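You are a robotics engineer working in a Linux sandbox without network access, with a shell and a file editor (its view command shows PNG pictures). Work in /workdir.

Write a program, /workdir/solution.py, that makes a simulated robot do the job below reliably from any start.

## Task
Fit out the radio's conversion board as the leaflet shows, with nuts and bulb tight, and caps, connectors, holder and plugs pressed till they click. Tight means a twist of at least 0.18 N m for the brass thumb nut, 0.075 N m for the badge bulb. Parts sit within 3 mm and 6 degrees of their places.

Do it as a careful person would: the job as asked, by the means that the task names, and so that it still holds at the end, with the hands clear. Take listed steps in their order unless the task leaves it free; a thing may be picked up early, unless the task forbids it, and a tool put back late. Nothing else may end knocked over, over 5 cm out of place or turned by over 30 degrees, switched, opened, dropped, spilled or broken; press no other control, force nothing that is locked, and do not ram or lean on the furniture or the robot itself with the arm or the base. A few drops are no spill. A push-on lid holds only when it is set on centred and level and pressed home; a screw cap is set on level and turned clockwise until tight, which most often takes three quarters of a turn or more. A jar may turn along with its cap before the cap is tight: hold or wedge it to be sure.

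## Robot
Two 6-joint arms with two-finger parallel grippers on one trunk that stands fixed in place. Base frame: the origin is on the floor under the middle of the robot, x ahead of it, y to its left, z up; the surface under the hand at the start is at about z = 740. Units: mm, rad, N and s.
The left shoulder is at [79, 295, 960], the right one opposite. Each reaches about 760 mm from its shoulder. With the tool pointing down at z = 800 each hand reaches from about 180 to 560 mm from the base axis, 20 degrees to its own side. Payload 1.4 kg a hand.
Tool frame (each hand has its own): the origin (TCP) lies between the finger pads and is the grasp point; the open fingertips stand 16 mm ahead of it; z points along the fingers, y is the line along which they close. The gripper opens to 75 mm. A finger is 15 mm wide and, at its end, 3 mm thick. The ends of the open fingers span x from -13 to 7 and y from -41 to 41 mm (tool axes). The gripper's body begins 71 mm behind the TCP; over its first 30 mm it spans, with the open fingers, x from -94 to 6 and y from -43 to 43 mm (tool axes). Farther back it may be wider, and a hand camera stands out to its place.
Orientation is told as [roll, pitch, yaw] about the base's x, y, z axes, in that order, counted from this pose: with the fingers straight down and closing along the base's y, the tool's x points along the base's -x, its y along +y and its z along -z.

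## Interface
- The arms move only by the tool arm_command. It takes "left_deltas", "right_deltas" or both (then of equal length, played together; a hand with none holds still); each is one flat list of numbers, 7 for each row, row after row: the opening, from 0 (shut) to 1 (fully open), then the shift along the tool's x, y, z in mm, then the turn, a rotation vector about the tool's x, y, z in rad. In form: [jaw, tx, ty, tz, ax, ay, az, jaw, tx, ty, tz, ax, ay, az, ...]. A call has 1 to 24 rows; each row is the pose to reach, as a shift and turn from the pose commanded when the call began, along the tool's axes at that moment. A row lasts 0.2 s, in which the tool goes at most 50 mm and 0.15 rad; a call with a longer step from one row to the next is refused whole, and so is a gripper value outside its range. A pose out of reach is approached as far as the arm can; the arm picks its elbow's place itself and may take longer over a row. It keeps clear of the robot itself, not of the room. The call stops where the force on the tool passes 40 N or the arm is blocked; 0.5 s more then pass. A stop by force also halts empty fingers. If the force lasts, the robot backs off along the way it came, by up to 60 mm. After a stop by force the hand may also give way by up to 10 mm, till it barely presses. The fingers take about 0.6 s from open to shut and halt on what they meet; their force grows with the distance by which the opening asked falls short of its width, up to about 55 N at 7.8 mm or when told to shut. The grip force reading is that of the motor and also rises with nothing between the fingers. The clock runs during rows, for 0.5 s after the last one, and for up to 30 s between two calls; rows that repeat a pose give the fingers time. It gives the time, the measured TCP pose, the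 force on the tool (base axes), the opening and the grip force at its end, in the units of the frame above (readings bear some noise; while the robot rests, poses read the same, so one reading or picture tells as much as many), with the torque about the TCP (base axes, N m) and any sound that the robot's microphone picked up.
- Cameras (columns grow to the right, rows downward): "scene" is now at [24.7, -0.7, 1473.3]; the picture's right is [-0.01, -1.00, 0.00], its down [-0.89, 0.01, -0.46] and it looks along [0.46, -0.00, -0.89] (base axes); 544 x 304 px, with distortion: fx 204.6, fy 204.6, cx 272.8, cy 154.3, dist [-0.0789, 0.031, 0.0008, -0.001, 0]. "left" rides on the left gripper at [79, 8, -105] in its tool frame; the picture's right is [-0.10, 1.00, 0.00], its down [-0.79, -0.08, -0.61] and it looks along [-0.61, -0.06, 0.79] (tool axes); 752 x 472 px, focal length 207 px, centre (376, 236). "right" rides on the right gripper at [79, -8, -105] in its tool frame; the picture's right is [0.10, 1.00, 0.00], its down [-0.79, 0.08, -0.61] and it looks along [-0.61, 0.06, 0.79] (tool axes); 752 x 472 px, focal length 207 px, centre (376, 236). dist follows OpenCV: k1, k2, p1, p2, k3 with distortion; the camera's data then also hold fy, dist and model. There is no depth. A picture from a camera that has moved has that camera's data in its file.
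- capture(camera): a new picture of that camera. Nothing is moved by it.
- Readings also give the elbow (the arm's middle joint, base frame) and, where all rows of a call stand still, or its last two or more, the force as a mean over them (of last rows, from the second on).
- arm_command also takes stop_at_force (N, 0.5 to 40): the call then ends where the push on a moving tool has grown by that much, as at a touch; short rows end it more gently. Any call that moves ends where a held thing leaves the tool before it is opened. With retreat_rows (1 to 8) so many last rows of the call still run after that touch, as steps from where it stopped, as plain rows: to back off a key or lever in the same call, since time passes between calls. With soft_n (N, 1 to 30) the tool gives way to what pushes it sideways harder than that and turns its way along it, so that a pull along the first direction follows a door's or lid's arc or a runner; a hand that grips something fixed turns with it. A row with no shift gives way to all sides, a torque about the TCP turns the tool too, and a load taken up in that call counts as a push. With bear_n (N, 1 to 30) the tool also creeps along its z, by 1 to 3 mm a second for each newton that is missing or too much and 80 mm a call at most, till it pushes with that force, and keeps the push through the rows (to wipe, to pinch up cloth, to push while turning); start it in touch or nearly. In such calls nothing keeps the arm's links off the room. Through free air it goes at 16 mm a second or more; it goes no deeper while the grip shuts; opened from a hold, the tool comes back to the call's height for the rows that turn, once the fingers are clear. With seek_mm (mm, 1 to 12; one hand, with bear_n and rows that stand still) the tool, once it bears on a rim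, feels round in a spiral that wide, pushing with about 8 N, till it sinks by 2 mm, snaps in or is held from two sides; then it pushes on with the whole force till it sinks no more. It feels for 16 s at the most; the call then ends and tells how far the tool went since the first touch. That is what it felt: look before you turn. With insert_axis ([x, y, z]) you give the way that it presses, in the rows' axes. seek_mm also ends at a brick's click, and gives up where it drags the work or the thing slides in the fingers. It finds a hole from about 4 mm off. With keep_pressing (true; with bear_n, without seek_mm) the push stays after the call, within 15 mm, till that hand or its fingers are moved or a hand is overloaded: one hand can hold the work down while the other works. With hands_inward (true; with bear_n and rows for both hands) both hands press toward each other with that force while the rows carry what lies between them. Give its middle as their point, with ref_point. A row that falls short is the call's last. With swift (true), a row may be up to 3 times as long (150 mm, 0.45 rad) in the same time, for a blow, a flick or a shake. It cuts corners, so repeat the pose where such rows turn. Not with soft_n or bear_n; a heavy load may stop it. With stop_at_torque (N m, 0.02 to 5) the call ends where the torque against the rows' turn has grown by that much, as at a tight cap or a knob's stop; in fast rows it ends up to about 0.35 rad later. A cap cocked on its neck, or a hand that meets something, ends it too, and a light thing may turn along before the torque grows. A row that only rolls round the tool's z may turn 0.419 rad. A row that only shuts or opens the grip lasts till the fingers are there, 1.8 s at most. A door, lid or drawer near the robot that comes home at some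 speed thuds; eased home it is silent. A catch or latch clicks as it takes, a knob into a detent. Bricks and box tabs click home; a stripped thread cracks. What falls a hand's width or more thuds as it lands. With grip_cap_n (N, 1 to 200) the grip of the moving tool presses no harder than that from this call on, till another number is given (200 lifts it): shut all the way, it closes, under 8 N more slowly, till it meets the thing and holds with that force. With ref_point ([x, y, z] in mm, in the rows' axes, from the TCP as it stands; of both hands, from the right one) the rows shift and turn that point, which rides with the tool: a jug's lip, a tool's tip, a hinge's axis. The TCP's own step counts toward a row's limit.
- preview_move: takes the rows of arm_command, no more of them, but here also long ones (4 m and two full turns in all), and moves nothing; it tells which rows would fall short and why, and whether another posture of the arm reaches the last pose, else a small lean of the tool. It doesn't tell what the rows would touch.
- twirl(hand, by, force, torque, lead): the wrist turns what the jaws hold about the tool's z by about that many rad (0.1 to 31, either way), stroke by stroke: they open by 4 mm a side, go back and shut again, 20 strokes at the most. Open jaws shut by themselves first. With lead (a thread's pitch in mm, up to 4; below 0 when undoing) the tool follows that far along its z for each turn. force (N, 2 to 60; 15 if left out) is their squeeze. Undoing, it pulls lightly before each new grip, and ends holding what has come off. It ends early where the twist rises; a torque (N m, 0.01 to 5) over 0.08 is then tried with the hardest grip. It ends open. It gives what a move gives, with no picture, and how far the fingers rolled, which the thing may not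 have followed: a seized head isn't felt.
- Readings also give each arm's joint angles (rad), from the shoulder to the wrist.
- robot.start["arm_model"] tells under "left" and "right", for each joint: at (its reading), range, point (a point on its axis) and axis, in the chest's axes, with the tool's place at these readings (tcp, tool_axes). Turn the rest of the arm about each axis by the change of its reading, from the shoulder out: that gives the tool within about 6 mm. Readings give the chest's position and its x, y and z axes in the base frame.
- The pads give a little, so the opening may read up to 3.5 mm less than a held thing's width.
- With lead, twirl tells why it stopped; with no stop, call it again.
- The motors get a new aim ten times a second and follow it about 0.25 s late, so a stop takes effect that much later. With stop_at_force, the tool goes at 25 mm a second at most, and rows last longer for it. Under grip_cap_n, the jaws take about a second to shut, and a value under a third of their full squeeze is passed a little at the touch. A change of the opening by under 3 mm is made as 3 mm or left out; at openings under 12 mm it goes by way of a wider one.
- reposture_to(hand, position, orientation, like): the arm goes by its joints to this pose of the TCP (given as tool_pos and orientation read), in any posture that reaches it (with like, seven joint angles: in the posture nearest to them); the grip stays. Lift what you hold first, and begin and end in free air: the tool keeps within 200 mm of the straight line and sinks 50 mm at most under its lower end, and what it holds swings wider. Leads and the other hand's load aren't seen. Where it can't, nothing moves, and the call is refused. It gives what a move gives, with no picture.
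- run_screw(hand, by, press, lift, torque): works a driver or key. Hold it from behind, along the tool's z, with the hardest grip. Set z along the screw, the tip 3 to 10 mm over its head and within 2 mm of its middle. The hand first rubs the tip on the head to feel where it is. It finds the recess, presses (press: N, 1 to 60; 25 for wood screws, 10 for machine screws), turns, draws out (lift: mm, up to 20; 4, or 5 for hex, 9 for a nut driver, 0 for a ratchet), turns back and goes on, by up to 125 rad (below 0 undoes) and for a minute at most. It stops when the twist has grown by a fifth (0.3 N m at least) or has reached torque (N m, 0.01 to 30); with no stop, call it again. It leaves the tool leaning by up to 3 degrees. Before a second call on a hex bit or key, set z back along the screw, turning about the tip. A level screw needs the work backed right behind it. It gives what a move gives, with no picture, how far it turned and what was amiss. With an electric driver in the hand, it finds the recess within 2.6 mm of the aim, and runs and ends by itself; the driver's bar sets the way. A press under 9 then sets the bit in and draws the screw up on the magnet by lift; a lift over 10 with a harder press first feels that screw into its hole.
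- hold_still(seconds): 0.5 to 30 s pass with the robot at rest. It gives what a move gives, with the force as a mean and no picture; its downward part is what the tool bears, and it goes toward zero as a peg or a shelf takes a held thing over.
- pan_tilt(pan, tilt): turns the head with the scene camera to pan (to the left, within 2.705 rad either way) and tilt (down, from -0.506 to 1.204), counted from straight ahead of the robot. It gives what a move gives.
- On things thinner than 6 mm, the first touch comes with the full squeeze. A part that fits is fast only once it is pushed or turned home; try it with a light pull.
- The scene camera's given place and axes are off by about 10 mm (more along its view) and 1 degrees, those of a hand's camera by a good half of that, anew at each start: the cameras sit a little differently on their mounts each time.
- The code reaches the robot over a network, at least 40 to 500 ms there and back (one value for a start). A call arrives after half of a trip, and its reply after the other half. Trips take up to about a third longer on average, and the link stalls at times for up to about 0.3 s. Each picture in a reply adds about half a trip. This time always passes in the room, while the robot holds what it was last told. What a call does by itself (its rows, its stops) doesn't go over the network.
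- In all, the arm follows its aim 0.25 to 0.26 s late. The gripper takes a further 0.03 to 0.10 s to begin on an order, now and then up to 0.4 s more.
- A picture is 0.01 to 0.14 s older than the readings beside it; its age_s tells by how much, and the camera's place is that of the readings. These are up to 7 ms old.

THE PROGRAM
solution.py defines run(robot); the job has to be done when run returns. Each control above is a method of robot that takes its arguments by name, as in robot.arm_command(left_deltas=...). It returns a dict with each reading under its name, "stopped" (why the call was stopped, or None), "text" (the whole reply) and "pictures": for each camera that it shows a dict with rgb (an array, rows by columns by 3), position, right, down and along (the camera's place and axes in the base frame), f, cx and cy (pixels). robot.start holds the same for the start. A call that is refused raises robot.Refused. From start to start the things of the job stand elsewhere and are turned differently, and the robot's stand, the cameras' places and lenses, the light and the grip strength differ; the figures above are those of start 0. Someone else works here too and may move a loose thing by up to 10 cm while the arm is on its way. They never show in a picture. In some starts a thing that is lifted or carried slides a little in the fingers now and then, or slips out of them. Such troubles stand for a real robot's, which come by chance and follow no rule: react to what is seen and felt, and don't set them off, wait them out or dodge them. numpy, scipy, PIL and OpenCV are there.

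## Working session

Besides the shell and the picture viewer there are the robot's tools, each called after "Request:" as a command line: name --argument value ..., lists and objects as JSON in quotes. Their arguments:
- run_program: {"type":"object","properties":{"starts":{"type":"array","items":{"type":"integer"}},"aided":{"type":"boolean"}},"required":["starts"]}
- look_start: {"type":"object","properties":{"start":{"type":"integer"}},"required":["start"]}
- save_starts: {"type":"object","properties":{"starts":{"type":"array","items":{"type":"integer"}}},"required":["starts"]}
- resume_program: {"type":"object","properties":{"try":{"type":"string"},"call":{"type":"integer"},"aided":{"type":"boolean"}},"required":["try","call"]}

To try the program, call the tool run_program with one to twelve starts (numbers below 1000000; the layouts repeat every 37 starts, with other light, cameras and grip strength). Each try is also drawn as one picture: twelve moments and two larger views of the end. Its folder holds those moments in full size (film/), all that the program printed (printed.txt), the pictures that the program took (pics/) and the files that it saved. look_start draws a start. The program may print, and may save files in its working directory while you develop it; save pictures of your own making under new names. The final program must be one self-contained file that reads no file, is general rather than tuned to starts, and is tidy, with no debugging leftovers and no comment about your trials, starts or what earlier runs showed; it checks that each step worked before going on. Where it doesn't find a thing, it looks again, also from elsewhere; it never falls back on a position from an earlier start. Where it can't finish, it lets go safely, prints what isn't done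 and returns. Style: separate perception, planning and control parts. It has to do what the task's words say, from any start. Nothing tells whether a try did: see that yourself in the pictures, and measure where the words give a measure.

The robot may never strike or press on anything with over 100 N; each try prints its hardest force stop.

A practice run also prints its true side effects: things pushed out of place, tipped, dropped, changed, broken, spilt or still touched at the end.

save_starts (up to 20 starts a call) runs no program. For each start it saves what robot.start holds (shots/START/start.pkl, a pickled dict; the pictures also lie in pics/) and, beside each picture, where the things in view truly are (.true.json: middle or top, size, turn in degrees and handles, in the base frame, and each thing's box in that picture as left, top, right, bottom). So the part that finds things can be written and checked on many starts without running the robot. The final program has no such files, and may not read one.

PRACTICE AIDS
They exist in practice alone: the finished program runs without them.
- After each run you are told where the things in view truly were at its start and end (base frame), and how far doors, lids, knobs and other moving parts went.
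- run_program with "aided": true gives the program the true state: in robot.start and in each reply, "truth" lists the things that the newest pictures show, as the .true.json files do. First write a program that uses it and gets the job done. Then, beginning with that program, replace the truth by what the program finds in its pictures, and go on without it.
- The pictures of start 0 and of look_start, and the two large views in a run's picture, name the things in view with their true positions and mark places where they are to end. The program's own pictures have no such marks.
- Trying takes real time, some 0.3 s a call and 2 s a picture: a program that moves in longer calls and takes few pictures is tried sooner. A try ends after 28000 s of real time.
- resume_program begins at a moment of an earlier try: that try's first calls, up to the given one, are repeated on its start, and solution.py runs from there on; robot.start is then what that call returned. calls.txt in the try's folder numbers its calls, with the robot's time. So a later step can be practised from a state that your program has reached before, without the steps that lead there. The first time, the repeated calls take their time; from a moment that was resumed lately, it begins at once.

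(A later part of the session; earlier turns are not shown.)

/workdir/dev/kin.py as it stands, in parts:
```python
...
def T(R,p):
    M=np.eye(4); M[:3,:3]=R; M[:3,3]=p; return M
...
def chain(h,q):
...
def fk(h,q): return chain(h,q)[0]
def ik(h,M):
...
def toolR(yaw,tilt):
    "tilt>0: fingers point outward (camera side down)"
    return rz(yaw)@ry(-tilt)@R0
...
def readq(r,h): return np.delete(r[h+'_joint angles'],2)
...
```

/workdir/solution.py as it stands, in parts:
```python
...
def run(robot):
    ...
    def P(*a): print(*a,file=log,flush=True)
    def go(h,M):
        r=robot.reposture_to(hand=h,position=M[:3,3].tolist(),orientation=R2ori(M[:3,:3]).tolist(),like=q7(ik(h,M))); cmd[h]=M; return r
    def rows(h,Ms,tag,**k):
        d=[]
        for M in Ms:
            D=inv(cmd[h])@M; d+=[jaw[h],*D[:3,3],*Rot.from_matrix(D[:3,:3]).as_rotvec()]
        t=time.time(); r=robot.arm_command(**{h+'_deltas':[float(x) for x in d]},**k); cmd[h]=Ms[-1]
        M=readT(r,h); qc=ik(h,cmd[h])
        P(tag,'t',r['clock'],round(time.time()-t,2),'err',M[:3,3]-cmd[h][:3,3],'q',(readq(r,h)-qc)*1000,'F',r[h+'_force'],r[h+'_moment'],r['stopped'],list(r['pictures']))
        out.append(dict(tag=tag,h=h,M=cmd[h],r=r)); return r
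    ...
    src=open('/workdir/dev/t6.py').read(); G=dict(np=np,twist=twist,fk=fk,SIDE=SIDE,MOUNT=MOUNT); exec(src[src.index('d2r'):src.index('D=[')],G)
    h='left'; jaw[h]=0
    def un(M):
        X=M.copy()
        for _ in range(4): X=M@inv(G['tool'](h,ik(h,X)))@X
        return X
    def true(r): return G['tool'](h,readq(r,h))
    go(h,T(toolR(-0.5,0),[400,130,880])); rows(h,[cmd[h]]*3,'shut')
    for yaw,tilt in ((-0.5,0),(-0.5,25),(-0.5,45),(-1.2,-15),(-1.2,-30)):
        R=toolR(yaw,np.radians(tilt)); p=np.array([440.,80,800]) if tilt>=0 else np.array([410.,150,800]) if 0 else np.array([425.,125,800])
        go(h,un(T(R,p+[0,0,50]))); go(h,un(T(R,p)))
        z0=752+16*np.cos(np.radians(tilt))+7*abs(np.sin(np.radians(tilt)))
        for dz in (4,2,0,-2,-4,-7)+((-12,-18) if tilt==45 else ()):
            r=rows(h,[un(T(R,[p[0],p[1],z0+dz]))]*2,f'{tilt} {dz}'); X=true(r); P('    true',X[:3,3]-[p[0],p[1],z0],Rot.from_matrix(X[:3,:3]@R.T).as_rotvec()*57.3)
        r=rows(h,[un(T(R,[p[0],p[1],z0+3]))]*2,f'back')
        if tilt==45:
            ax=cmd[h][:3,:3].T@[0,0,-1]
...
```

```bash
cd /workdir; cat runs/007_start0/log.txt | sed 's/None \[\]//; s/ t [0-9.]* [0-9.]* / /' | awk '/true/{printf "%s\n",$0;next}{printf "%s%s",(p?"\n":""),$0;p=1;next}' | grep -v '^$' | sed 's/  */ /g' | cut -c1-420
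```

```text
shut err [-0.2 0.4 0.1] q [-1.42 -1. -0.68 2.08 0.2 2.58] F [-4.2, 1.3, -0.3] [0.0, -0.01, 0.01] 
0 4 err [1.24 0.96 0.78] q [-0.22 0.12 -4.69 1.91 7.83 -3.7 ] F [-1.1, 0.5, 1.1] [0.03, -0.01, -0.02] true [1.65 0.85 4.95] [ 0.32 -0.35 -0.2 ]
0 2 err [0.83 0.58 0.28] q [-0.25 1.88 -6.72 5.2 7.83 -2.74] F [-3.8, 1.9, 0.8] [0.05, 0.01, -0.01] true [1.24 1.05 2.74] [ 0.4 -0.2 -0.14]
0 0 err [0.53 0.6 1.48] q [ 1.72 -1.41 -1.68 5.44 7.83 -2.77] F [1.1, -0.6, 0.6] [0.04, 0.01, 0.01] true [-0.11 0.82 1.15] [ 0.46 -0.1 -0.26]
0 -2 err [0.82 0.83 1.88] q [-0.32 -2.74 -5.55 5.64 7.83 -2.8 ] F [-1.4, 0.2, 1.4] [0.05, -0.03, 0.02] true [1.61 0.86 0.48] [ 0.32 -0.35 -0.14]
0 -4 err [0.71 0.75 2.78] q [-0.35 -4.12 -2.34 6.81 7.83 -2.84] F [0.0, -0.1, 2.4] [0.04, 0.0, 0.01] true [ 0.71 1.39 -1.51] [ 0.4 -0.2 -0.14]
0 -7 err [0.7 0.88 5.08] q [ 1.6 -9.26 -4.87 13.49 7.83 -2.89] F [3.4, -1.5, 6.5] [0.08, 0.01, -0.01] true [ 0.48 0.51 -1.56] [ 0.37 -0.25 -0.26]
back err [-0.76 1.37 -2.42] q [ 1.77 3.51 3.29 -2.44 7.83 -2.72] F [0.7, 0.9, -1.7] [-0.01, -0.04, -0.02] 
25 4 err [ 2.05 -0.02 2.42] q [ -3.36 0.04 -14.17 13.73 -3.79 -3.26] F [0.2, -0.4, 2.2] [0.01, 0.01, -0.01] true [ 2.48 -0.29 6.83] [-0.11 0.04 -0.07]
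25 2 err [0.94 0.21 1.22] q [-1.4 1.3 -8.64 9.94 -3.81 -3.3 ] F [-1.5, 0.7, 1.3] [0.01, 0.08, 0.01] true [ 0.76 -0.3 3.07] [-0.03 0.19 -0.18]
25 0 err [0.73 0.63 1.42] q [-3.43 -2.47 -6.04 9.12 -3.83 -3.33] F [-0.7, 0.0, 1.1] [0.0, 0.02, 0.02] true [1.11 0.53 2.05] [-0.09 0.09 -0.07]
25 -2 err [0.92 0.65 1.73] q [-3.47 -1.29 -5.39 8.29 -3.84 -3.37] F [0.3, 0.3, 2.3] [0.02, 0.04, -0.01] true [ 0.88 0.69 -0.57] [-0.06 0.14 -0.07]
25 -4 err [0.62 0.57 2.43] q [-3.51 -5.13 -5.68 12.42 -3.86 -3.4 ] F [-1.4, 0.7, 6.0] [0.06, 0.06, 0.01] true [ 0.78 0.75 -1.13] [-0.06 0.14 -0.07]
25 -7 err [0.5 0.91 5.13] q [ -3.57 -10.47 -7.5 19.58 -3.88 -3.46] F [-1.9, 1.5, 11.3] [0.07, 0.04, 0.02] true [ 0.87 0.71 -1.85] [-0.06 0.14 -0.07]
back err [ 0.04 0.89 -1.38] q [-3.38 3.68 -0.91 -0.16 -3.8 -3.28] F [0.1, 0.0, -1.5] [-0.02, -0.04, -0.04] 
45 4 err [-0.66 0.08 2.67] q [-0.16 -9.11 0.11 11.57 -2.05 0.95] F [-0.3, 0.7, 1.8] [-0.02, 0.04, 0.0] true [-0.75 0.05 6.21] [-0.03 0.19 -0.03]
45 2 err [-1.26 -0.2 1.87] q [ 1.8 -8.96 1.71 11.82 -2.08 0.91] F [-0.5, -0.3, 2.3] [0.01, 0.07, 0.0] true [-1.8 -0.34 3.66] [ 0.03 0.29 -0.15]
45 0 err [-1.77 0.62 0.37] q [-0.25 -4.84 6.37 3.04 -2.11 0.88] F [-1.8, 0.9, 1.4] [-0.03, 0.04, 0.03] true [-2.14 0.91 -0.14] [ 0.03 0.29 -0.03]
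45 -2 err [-0.98 -0.55 1.18] q [ 1.71 -6.75 4.1 0.22 -2.14 0.85] F [-3.6, 2.9, 4.5] [0.04, 0.13, -0.01] true [-0.95 -0.79 -0.32] [-0.17 -0.06 -0.15]
45 -4 err [ 2.11 -1.73 3.08] q [ -0.34 -4.7 3.89 -15.62 -2.17 0.82] F [-2.1, 2.1, 3.9] [-0.01, 0.01, -0.04] true [ 1.97 -1.45 -0.89] [-0.58 -0.75 -0.04]
45 -7 err [ 5.4 -2.8 5.78] q [ -2.41 -5.18 3.7 -30.96 -2.22 0.77] F [-2.2, 1.9, 4.5] [0.02, -0.02, -0.02] true [ 5.19 -2.28 -1.42] [-1.03 -1.55 0.06]
45 -12 err [ 9.98 -6.04 9.99] q [ -0.52 -6.8 -1.28 -48.35 -2.3 0.69] F [-1.3, 1.7, 5.8] [-0.02, -0.06, 0.0] true [ 9.74 -5.95 -1.76] [-1.72 -2.74 -0.06]
45 -18 err [14.96 -8.57 15.3 ] q [ -0.65 -9.18 -0.73 -74.53 -2.4 0.59] F [-1.1, -0.6, 8.0] [0.01, 0.0, -0.02] true [14.32 -8.58 -2.89] [-2.53 -4.13 -0.08]
back err [ 0.24 -0.61 -0.13] q [-0.18 1.47 -0.1 -5.8 -2.06 0.93] F [1.0, -0.6, -2.3] [-0.04, -0.03, 0.0] 
bear 8 err [ 18.24 -10.81 -6.23] q [ -0.18 76.47 -2.1 -178.8 -2.06 0.93] F [-1.6, 0.1, 9.1] [-0.03, -0.08, 0.0] true [ 17.85 -10.63 -2.9 ] [-3.1 -5.12 -0.09]
['left_joint angles: [0.506, 0.642, 0.0, 2.213, -0.583, 1.541, 0.061]', 'left_elbow: [216.1, 213.9, 1171.1]', "left joints allow a turn about the tool's z of: [2.094, -1.92]"]
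still err [ 18.24 -10.81 -6.23] q [ -0.18 76.47 -2.1 -178.8 -2.06 0.93] F [-2.0, 0.9, 9.4] [0.01, -0.06, -0.01] 
bear 25 err [ 42.24 -23.91 -14.43] q [ -0.18 195.47 -26.1 -412.8 -0.06 0.93] F [-4.5, 2.3, 26.0] [0.64, 1.02, 0.04] true [ 41.09 -23.63 -10.38] [ -7.03 -12.05 -0.07]
['left_joint angles: [0.506, 0.761, 0.0, 2.189, -0.817, 1.543, 0.061]', 'left_elbow: [237.0, 202.1, 1151.1]', "left joints allow a turn about the tool's z of: [2.094, -1.92]"]
still err [ 42.24 -23.91 -14.43] q [ -0.18 195.47 -26.1 -412.8 -0.06 0.93] F [-4.9, 1.9, 26.3] [0.66, 1.01, -0.01] 
-15 4 err [ 0.43 -0. 1.24] q [-2.1 -7.48 5.58 -4.83 -2.96 7.71] F [-0.8, 0.4, 2.0] [-0.06, 0.02, 0.07] true [ 0.39 -0.14 5.49] [-0.31 -0.34 0.58]
-15 2 err [-0.38 -0.38 0.84] q [-0.13 -8.05 7.22 -6.9 -2.95 7.67] F [-0.8, 0.9, 1.9] [-0.03, 0.01, 0.03] true [ 0.1 -0.9 3.28] [-0.34 -0.39 0.46]
-15 0 err [-0.79 -0.16 1.14] q [-0.16 -9.66 10.94 -7.01 -2.95 7.64] F [-0.9, 0.4, 1.0] [0.0, 0.05, 0.03] true [-0.59 -0.44 1.33] [-0.28 -0.29 0.47]
-15 -2 err [-0.59 0.67 1.64] q [-2.2 -9.32 9.75 -2.16 -2.94 2.61] F [2.6, -1.9, 1.3] [0.01, 0.02, 0.03] true [-0.67 0.79 -0.2 ] [-0.18 -0.03 0.3 ]
-15 -4 err [-0.9 0.39 3.14] q [ -0.23 -12.02 8.63 0.65 -2.93 2.57] F [-1.4, 0.1, 4.5] [-0.09, 0.02, 0.04] true [-0.81 -0.07 -0.76] [-0.21 -0.08 0.19]
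-15 -7 err [-0.81 0.73 5.34] q [ -0.29 -15.65 7.11 7.79 0.08 3.52] F [-1.8, 0.5, 7.0] [-0.06, -0.02, 0.06] true [-0.88 0.51 -1.38] [-0. -0.09 0.21]
back err [-0.58 -0.19 -2.06] q [ 1.89 -0.26 7.89 -9.36 0.04 3.69] F [-1.2, 1.5, -1.4] [0.02, 0.01, -0.02] 
```

```bash
cd /workdir/dev; cat > t7.py <<'EOF'
import pickle
from kin import *
np.set_printoptions(precision=2,suppress=True,linewidth=170)
D=[d for d in pickle.load(open('../runs/006_start0/data.pkl','rb')) if d['tag'] not in('grip','stop')]
E=[];Tq=[]
for d in D:
    r=d['r']; q=readq(r,'left'); M,P,A,_=chain('left',q); J=np.c_[np.cross(A,M[:3,3]-P)/1000,A]
    t=J@np.r_[r['left_force'],r['left_moment']]; e=(q-ik('left',d['M']))*1000; E.append(e); Tq.append(t)
    if d['tag'] in ('ax0 1','ax0 5','ax0 0','ax2 6','z780','z765','z762','z759','z756','z753','y210','y202','y194'): print(d['tag'],e,t)
E=np.array(E);Tq=np.array(Tq)
for j in range(6):
    k=np.polyfit(E[:,j],Tq[:,j],1); print(j,k[0]*1000,k[1],np.std(Tq[:,j]-np.polyval(k,E[:,j])),Tq[:,j].std())
EOF
python3 t7.py
```

```text
ax0 1 [-0.1  -0.93 -0.14  1.52  1.97  4.68] [-0.26  0.35  1.65  1.43  0.1   0.02]
ax0 5 [-0.45 -6.25  2.08 -1.48  2.75  5.22] [ 0.77  0.71  1.87  1.42 -0.28  0.08]
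ax0 5 [ 0.55 -1.25 -0.92  0.52  2.75  5.22] [ 0.18 -0.44 -0.32 -0.06 -0.06  0.05]
ax0 1 [-2.1   6.07 -7.14  6.52  1.97  2.68] [ 0.07 -0.53 -1.48 -1.15 -0.02  0.01]
ax0 0 [-0.77  5.12 -4.14  6.49  1.78  2.04] [ 0.03 -0.47 -1.77 -1.47 -0.01 -0.02]
ax2 6 [-0.77 -1.08  8.04 -8.48  1.78  2.04] [ 0.13 -0.09 -1.16 -1.12 -0.07 -0.03]
z780 [-0.57 -7.86  9.21 -6.95 -2.25 -1.55] [ 0.17 -0.76 -0.4   0.05 -0.06  0.02]
z765 [ -1.57 -12.06  -0.81  12.28  -2.25  -1.55] [ 0.1  -5.09 -3.62 -0.77 -0.02  0.03]
z762 [ -3.57 -17.76  -3.16  20.32  -2.25  -1.55] [ 0.37 -5.95 -3.45 -0.16 -0.08  0.06]
z759 [ -1.57 -23.54  -0.35  24.3   -2.25  -1.55] [-0.04 -8.23 -4.91 -0.35  0.04  0.02]
z756 [ -1.57 -31.41   2.61  25.2   -2.25  -1.55] [ 0.29 -9.24 -5.07  0.04 -0.05  0.04]
z753 [ -1.57 -32.35  -4.28  38.04  -2.25  -1.55] [  0.5  -10.5   -4.63   1.09  -0.15   0.11]
z756 [ -0.57 -29.41  -0.39  29.2   -0.25   0.45] [-0.32 -8.97 -3.92  0.97  0.17 -0.09]
z762 [  1.43 -17.76  -0.16  16.32  -0.25   0.45] [-0.28 -4.73 -1.27  1.26  0.08  0.01]
y210 [ 0.97 -5.31  1.18 -1.5  -5.93 -3.04] [ 0.08  0.75  1.77  1.23 -0.07 -0.06]
y202 [ -0.52  -8.31   8.64  -4.33  21.36 -11.45] [-1.25  0.03  0.97  0.88  0.49 -0.21]
y194 [ -3.87  -7.83  11.14   1.31  49.68 -23.73] [-1.95 -0.27  1.16  1.23  0.76 -0.29]
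0 67.30862862185853 0.037778145315441276 0.41177934583327713 0.42591769589368933
1 248.5445589302126 0.20379741470768173 1.3790242290095704 2.5291159805625907
2 38.69350048648865 -0.20957472375156572 1.7131452689544653 1.7262628059780099
3 4.1956246569707885 0.20073095026248702 0.8925463873763402 0.8933401476494618
4 15.997651593333682 -0.01708311331831956 0.09856233849924051 0.1615772297067833
5 11.183694620338667 -0.008241036182233359 0.045535447194560597 0.07402883482934808
```

```bash
cd /workdir; python3 - <<'EOF'
s=open('solution.py').read()
i=s.index("    for yaw,tilt in ((-0.5,0)")
s=s[:i]+'''    def pressed(M,F,K4):
        q=ik(h,M); X,Pp,A,_=chain(h,q); tip=X[:3,3]+X[:3,:3]@[5,0,14]
        return fk(h,q+(np.cross(A,tip-Pp)@np.array(F))/1000/np.array([370,370,370,K4,K4,K4]))
    for yaw,tilt,Ks in ((-0.5,40,(10,6,16)),(0.5,35,(10,)),(-1.7,-25,(10,))):
        R=toolR(yaw,np.radians(tilt)); p=np.array([440.,80,800]) if tilt>=0 else np.array([430.,135,800])
        go(h,un(T(R,p+[0,0,50]))); go(h,un(T(R,p)))
        z0=752+16*np.cos(np.radians(tilt))+7*abs(np.sin(np.radians(tilt)))
        for K4 in Ks:
            M=un(T(R,[p[0],p[1],z0-2])); rows(h,[un(T(R,[p[0],p[1],z0+5]))],'pre'); rows(h,[M]*2,'touch'); f0=0
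            for f in (4,10,17,24,0):
                r=rows(h,[pressed(M,[0,0,-g],K4) for g in np.linspace(f0,f,6)[1:]],f'{tilt} K{K4} f{f}'); f0=f; X=true(r); P('    true',X[:3,3]-[p[0],p[1],z0],Rot.from_matrix(X[:3,:3]@R.T).as_rotvec()*57.3)
        go(h,un(T(R,p+[0,0,50])))
    R=toolR(-0.3,0.5); go(h,un(T(R,[350,120,820])));go(h,un(T(R,[360,120,762])))
    M=un(T(R,[374,120,762])); rows(h,[M]*2,'edge'); f0=0
    for f in (4,8,12,18,24,0): r=rows(h,[pressed(M,[g,0,0],10) for g in np.linspace(f0,f,8)[1:]],f'push{f}'); f0=f; P('    true',true(r)[:3,3])
    go(h,un(T(R,[350,120,900]))); go(h,T(toolR(0.3,0),[320,350,970]))
'''
open('solution.py','w').write(s)
EOF
```

```text
(no output)
```

Request:
run_program --starts '[0]'

```text
start 0: the program ran to its end; ended at 84 s after 57 calls; force stops 0; side effects: none; picture: runs/008_start0/film.png
truly, at the start (base frame, mm): conversion board middle [476.0, 76.0, 778.0], turned -93.0 degrees; red amplifier module middle [549.0, -167.0, 751.0], turned 16.0 degrees; white spacer middle [516.0, -88.0, 747.0], turned 147.0 degrees; white spacer middle [610.0, 142.0, 747.0], turned 158.0 degrees; white spacer middle [439.0, -207.0, 747.0], turned -79.0 degrees; black power supply middle [541.0, 311.0, 756.0], turned 31.0 degrees; wooden clamp bar middle [300.0, 186.0, 746.0], turned -160.0 degrees; black post cap middle [442.0, -302.0, 746.0], turned -131.0 degrees; black post cap middle [299.0, -71.0, 746.0], turned 76.0 degrees; black post cap middle [486.0, -254.0, 746.0], turned -111.0 degrees; black post cap middle [341.0, -92.0, 746.0], turned -155.0 degrees; green terminal block middle [288.0, -139.0, 746.0], turned 174.0 degrees; green terminal block middle [610.0, -39.0, 746.0], turned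 -128.0 degrees; brass thumb nut middle [308.0, 108.0, 747.0], turned 12.0 degrees; brass thumb nut middle [414.0, 281.0, 747.0], turned -105.0 degrees; green lever connector middle [386.0, 399.0, 747.0], turned 0.0 degrees
truly, at the end (base frame, mm): conversion board middle [482.0, 74.0, 778.0], turned -94.0 degrees; red amplifier module middle [549.0, -167.0, 751.0], turned 16.0 degrees; white spacer middle [516.0, -88.0, 747.0], turned 147.0 degrees; white spacer middle [610.0, 142.0, 747.0], turned 158.0 degrees; white spacer middle [439.0, -207.0, 747.0], turned -79.0 degrees; black power supply middle [541.0, 311.0, 756.0], turned 31.0 degrees; wooden clamp bar middle [300.0, 186.0, 746.0], turned -160.0 degrees; black post cap middle [442.0, -302.0, 746.0], turned -131.0 degrees; black post cap middle [299.0, -71.0, 746.0], turned 76.0 degrees; black post cap middle [486.0, -254.0, 746.0], turned -111.0 degrees; black post cap middle [341.0, -92.0, 746.0], turned -155.0 degrees; green terminal block middle [288.0, -139.0, 746.0], turned 174.0 degrees; green terminal block middle [610.0, -39.0, 746.0], turned -128.0 degrees; brass thumb nut middle [308.0, 108.0, 747.0], turned 12.0 degrees; brass thumb nut middle [414.0, 281.0, 747.0], turned -105.0 degrees; green lever connector middle [386.0, 399.0, 747.0], turned 0.0 degrees
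```

```bash
cd /workdir; cat runs/008_start0/log.txt | sed 's/None \[\]//; s/ t [0-9.]* [0-9.]* err [^q]*/ /' | awk '/true/{printf "%s\n",$0;next}{printf "%s%s",(p?"\n":""),$0;p=1;next}' | grep -v '^$\|^pre' | sed 's/  */ /g' | cut -c1-420
```

```text
shut q [ 0.58 -3. 2.32 -1.92 2.2 4.58] F [-1.8, 0.3, 0.3] [-0.01, 0.01, 0.0] 
touch q [ 0.77 -0.86 -6.46 6.65 2.61 -2.29] F [-3.2, 2.6, 4.6] [0.0, 0.06, -0.05] 
40 K10 f4 q [ -1.23 -5.43 -0.46 -54.87 1.99 -3.09] F [-0.5, 1.1, 3.3] [-0.04, -0.12, 0.02] true [ 1.15 1.07 -1.55] [ 0.18 -0.41 0.05]
40 K10 f10 q [ -1.23 -11.3 -9.96 -107.64 -0.95 -3.28] F [0.4, -0.5, 7.1] [0.01, -0.14, 0.06] true [-0.79 2.49 -3. ] [0.74 0.33 0. ]
40 K10 f17 q [ 0.77 -19.31 -8.21 -189.54 0.45 -3.17] F [3.7, -2.4, 10.9] [-0.07, -0.21, 0.03] true [-3.75 4.46 -5.24] [1.32 0.66 0.02]
40 K10 f24 q [ 0.77 -23.32 -13.46 -265.44 -1.15 -2.07] F [5.0, -3.1, 18.4] [-0.08, -0.2, -0.02] true [-5.84 6.32 -7.92] [1.84 1.22 0.09]
40 K10 f0 q [ 0.77 -0.86 4.54 -11.35 5.61 -1.29] F [-0.7, 0.3, 3.8] [0.06, 0.0, 0.02] true [ 0.93 0.21 -1.5 ] [ 0.03 -0.53 0.1 ]
touch q [-1.23 -4.86 -0.46 4.65 4.61 -1.29] F [-0.4, 0.5, 2.4] [0.07, 0.03, 0.0] 
40 K6 f4 q [ 0.77 -5.43 -5.46 -71.21 3.24 -0.28] F [0.0, -0.1, 9.2] [-0.01, -0.04, 0.0] true [-0.25 1.33 -2.11] [0.54 0.1 0.14]
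40 K6 f10 q [ 0.77 -11.3 -7.96 -176.5 -1.33 0.73] F [2.3, -1.8, 12.3] [-0.05, -0.15, -0.02] true [-3.88 3.95 -4.94] [1.23 0.97 0.13]
40 K6 f17 q [ 0.77 -22.31 -17.21 -278. -6. 2.24] F [9.0, -4.8, 15.6] [-0.11, -0.19, -0.04] true [-9.15 7.69 -7.09] [2.36 2.5 0.15]
40 K6 f24 q [ -1.23 -27.32 -27.46 -372.5 -6.66 2.75] F [9.6, -6.0, 20.6] [-0.23, -0.45, 0.03] true [-15.79 14.05 -11.82] [4.02 4.53 0.37]
40 K6 f0 q [-2.23 -4.86 -0.46 9.65 2.61 -2.29] F [-5.2, 1.3, 5.2] [0.07, 0.03, 0.14] true [-0.05 1.78 -0.97] [0.3 0.12 0.13]
touch q [-1.23 -6.86 0.54 4.65 2.61 -2.29] F [0.4, 0.2, 2.6] [0.03, 0.0, 0.05] 
40 K16 f4 q [ 0.77 -7.43 -2.46 -23.67 2.97 -1.54] F [-4.2, 2.6, 5.9] [-0.01, -0.08, 0.0] true [-0.68 1. -1.73] [0.37 0.07 0.03]
40 K16 f10 q [ 2.77 -12.3 -7.96 -66.16 1.51 -0.41] F [-1.1, 1.3, 12.0] [0.03, -0.01, -0.01] true [-1.56 0.7 -2.67] [ 0.53 0.25 -0.05]
40 K16 f17 q [ -1.23 -22.31 -3.21 -128.22 -1.36 -1.09] F [-0.6, -0.1, 15.1] [0.01, -0.1, 0.02] true [-2.22 3.22 -3.47] [0.56 0.16 0.09]
40 K16 f24 q [ 2.77 -23.32 -15.46 -161.28 -2.24 0.23] F [-4.4, 2.3, 23.3] [-0.05, -0.26, -0.04] true [-5.3 3.39 -6.85] [ 1.21 1.11 -0.06]
40 K16 f0 q [-2.23 2.14 -7.46 2.65 2.61 -1.29] F [-5.8, 3.1, 7.9] [0.04, 0.06, -0.02] true [ 2.55 0.23 -1.16] [ 0.06 -0.21 0.17]
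touch q [-2.43 -8.73 8.23 -1.3 -6.94 -5.42] F [-2.3, 2.1, 2.0] [0.01, 0.04, -0.01] 
35 K10 f4 q [ -0.43 -6.25 -1.4 -12.04 12.71 -5. ] F [-1.0, 0.1, 6.4] [-0.06, 0.0, 0.0] true [-1.71 0.43 -2.13] [ 0.07 0.52 -0.32]
35 K10 f10 q [ -0.43 -13.04 -2.35 -40.65 39.69 -4.35] F [2.1, -1.7, 11.6] [-0.01, -0.07, -0.01] true [-2.36 0.72 -2.82] [ 0.06 0.6 -0.34]
35 K10 f17 q [ 1.57 -15.95 -16.96 -50.7 68.34 -1.61] F [-1.0, 1.1, 14.1] [0.03, -0.16, 0.03] true [-4.68 0.52 -3.59] [ 0.38 1.44 -0.41]
35 K10 f24 q [ -0.43 -21.87 -14.58 -83.75 97.98 -0.86] F [-0.7, -0.6, 21.0] [0.06, -0.25, 0.05] true [-6.63 2.48 -6.14] [ 0.48 1.86 -0.33]
35 K10 f0 q [-0.43 -5.73 4.23 1.7 -1.94 -0.42] F [1.5, -1.6, 3.8] [-0.03, 0.02, 0.02] true [-0.84 0.47 -0.8 ] [-0.07 0.08 -0.03]
touch q [-2.71 -2.41 -6.57 7.65 3.97 7.29] F [-0.6, 0.7, 0.8] [0.06, 0.0, -0.02] 
-25 K10 f4 q [-0.71 -4.36 -3.07 31.03 36.3 1.79] F [1.1, -0.8, 5.1] [-0.01, -0.02, -0.01] true [ 0.81 -0.48 -1.87] [-0.2 -0.19 0.12]
-25 K10 f10 q [ 1.29 -6.29 -8.33 83.1 87.29 2.54] F [-3.8, 3.7, 11.6] [0.07, -0.08, -0.05] true [-0.2 -1.6 -3.26] [-0.32 0.11 0.07]
-25 K10 f17 q [ -0.71 -13.21 -9.96 137.51 141.62 3.41] F [-4.7, 3.7, 18.9] [0.08, -0.11, -0.02] true [-0.59 -2.25 -4.7 ] [-0.91 0.35 0.32]
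-25 K10 f24 q [ -2.71 -20.13 -12.59 192.93 198.94 6.28] F [-4.0, 4.5, 24.6] [0.13, -0.27, -0.12] true [-0.67 -2.69 -5.63] [-1.38 0.43 0.64]
-25 K10 f0 q [-0.71 -3.41 3.43 0.65 5.97 -1.71] F [1.8, -1.4, 0.0] [0.01, 0.04, 0.0] true [ 0.33 1.2 -0.62] [ 0.29 -0.13 -0.12]
edge q [ 1.22 -4.56 -1.54 17.93 -3.92 6.53] F [-6.7, 1.1, 8.2] [0.01, -0.17, 0.05] 
push4 q [ 1.18 -2.58 -2.34 106.15 -41.01 8.68] F [-10.8, 1.9, 8.6] [-0.01, -0.19, 0.06] true [372.9 119.84 763.55]
push8 q [ 8.14 -2.59 8.86 176.37 -65.1 13.83] F [-11.2, 1.9, 7.8] [-0.04, 0.11, -0.06] true [373.92 119.43 763.92]
push12 q [ 0.1 -2.61 -3.93 11.58 -7.19 2.97] F [-1.6, 1.2, -0.3] [-0.03, 0.03, -0.03] true [436.51 105.1 796.89]
push18 q [-0.96 -0.63 0.37 10.91 -7.32 5.69] F [2.7, -1.5, -2.1] [0.0, 0.05, -0.01] true [463.09 101.75 818.01]
push24 q [3.98 0.34 1.67 4.23 1.54 0.41] F [2.6, -2.0, -0.3] [-0.03, 0.08, -0.04] true [487.74 98.33 845. ]
push0 q [ 1.22 -4.56 -2.54 -50.07 23.08 -5.47] F [2.7, 0.3, 6.2] [0.02, 0.02, 0.02] true [387.27 116.17 768.5 ]
```

```bash
cd /workdir && ls && ls dev runs && cat dev/kin.py
```

```text
dev
pics
rect.py
runs
shots
solution.py
start0
topdown.py
v
dev:
__pycache__
board0.pkl
dims.py
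kin.py
obs0.pkl
t1.py
t2.py
t3.py
t4.py
t5.py
t6.py
t7.py
vis.py
vw.py

runs:
002_start1
003_start0
004_start0
005_start0
006_start0
007_start0
008_start0
import numpy as np
from scipy.spatial.transform import Rotation as Rot
R0=np.diag([-1.,1,-1])
SIDE={'left':1,'right':-1}
LO=np.array([-2.583,-1.535,0.035,-1.535,0.035,-2.059]); HI=np.array([3.019,2.059,3.054,1.535,3.106,2.059])
def rx(a): c,s=np.cos(a),np.sin(a); return np.array([[1,0,0],[0,c,-s],[0,s,c]])
def ry(a): c,s=np.cos(a),np.sin(a); return np.array([[c,0,s],[0,1,0],[-s,0,c]])
def rz(a): c,s=np.cos(a),np.sin(a); return np.array([[c,-s,0],[s,c,0],[0,0,1]])
def ori2R(o): return Rot.from_euler('xyz',o).as_matrix()@R0
def R2ori(R): return Rot.from_matrix(R@R0).as_euler('xyz')
def T(R,p):
    M=np.eye(4); M[:3,:3]=R; M[:3,3]=p; return M
inv=np.linalg.inv
def chain(h,q):
    s=SIDE[h]
    R1=rz(-s*q[0]); p1=np.array([60,300.*s,960]); p2=p1+R1@[20,0,0]
    R2=R1@ry(q[1]); p3=p2+R2@[0,0,264]
    R3=R2@ry(q[2]-np.pi/2); p4=p3+R3@[245,0,60]
    R4=R3@ry(q[3]-np.pi/2); p5=p4+R4@[0,0,-74]
    R5=R4@rx(s*(q[4]-np.pi/2)); R6=R5@rz(s*q[5])@R0
    P=np.array([p1,p2,p3,p4,p5,p5]); A=np.array([[0,0,-s],R1[:,1],R1[:,1],R1[:,1],s*R4[:,0],s*R5[:,2]])
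    return T(R6,p5+R6@[44,0,166.3]),P,A,[R1,R2,R3,R4,R5,R6]
def fk(h,q): return chain(h,q)[0]
def ik(h,M):
    s=SIDE[h]; R=M[:3,:3]; W=M[:3,3]-R@[44,0,166.3]-[60,300*s,960]
    a=np.arctan2(W[1],W[0]); Q=rz(-a)@R@R0
    b=np.arcsin(np.clip(-Q[1,2],-1,1)); phi=np.arctan2(Q[0,2],Q[2,2]); c=np.arctan2(Q[1,0],Q[1,1])
    r=np.hypot(W[0],W[1])-20+74*np.sin(phi); z=W[2]+74*np.cos(phi)
    L=np.hypot(245,60); d=np.hypot(r,z); ce=(d*d-264**2-L*L)/(2*264*L)
    if abs(ce)>1: return None
    e=np.arccos(ce); q2=np.arctan2(r,z)-np.arctan2(L*np.sin(e),264+L*np.cos(e)); q3=e+np.arctan2(60,245)
    q=np.array([-s*a,q2,q3,phi+np.pi-q2-q3,np.pi/2+s*b,s*c])
    return q if (q>LO).all() and (q<HI).all() else None
def toolR(yaw,tilt):
    "tilt>0: fingers point outward (camera side down)"
    return rz(yaw)@ry(-tilt)@R0
def camT(p):
    R=np.array([p['right'],p['down'],p['along']]).T; U,_,V=np.linalg.svd(R); return T(U@V,p['position'])
def readT(r,h): return T(ori2R(r[h+'_orientation']),r[h+'_tool_pos'])
def readq(r,h): return np.delete(r[h+'_joint angles'],2)
def q7(q): return [float(x) for x in np.insert(q,2,0)]
MOUNT={'left':np.array([[-0.0974,-0.78705,-0.60913,79.2],[0.99524,-0.07706,-0.05964,7.8],[0,-0.61204,0.79082,-104.4],[0,0,0,1]])}
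MOUNT['right']=np.diag([1,-1,1,1])@MOUNT['left']@np.diag([-1,1,1,1])
def grav(h,q):
    M,P,A,R=chain(h,q); pts=[(P[1]+P[2])/2,(P[2]+P[3])/2,P[4],P[4]+M[:3,:3]@[5,0,70]]; ms=[1.47,.98,.87,.8]; first=[1,2,3,5]
    return np.array([sum(np.cross(p-P[j],[0,0,-9.81e-3*m])@A[j] for p,m,f in zip(pts,ms,first) if f>=j) for j in range(6)])
```

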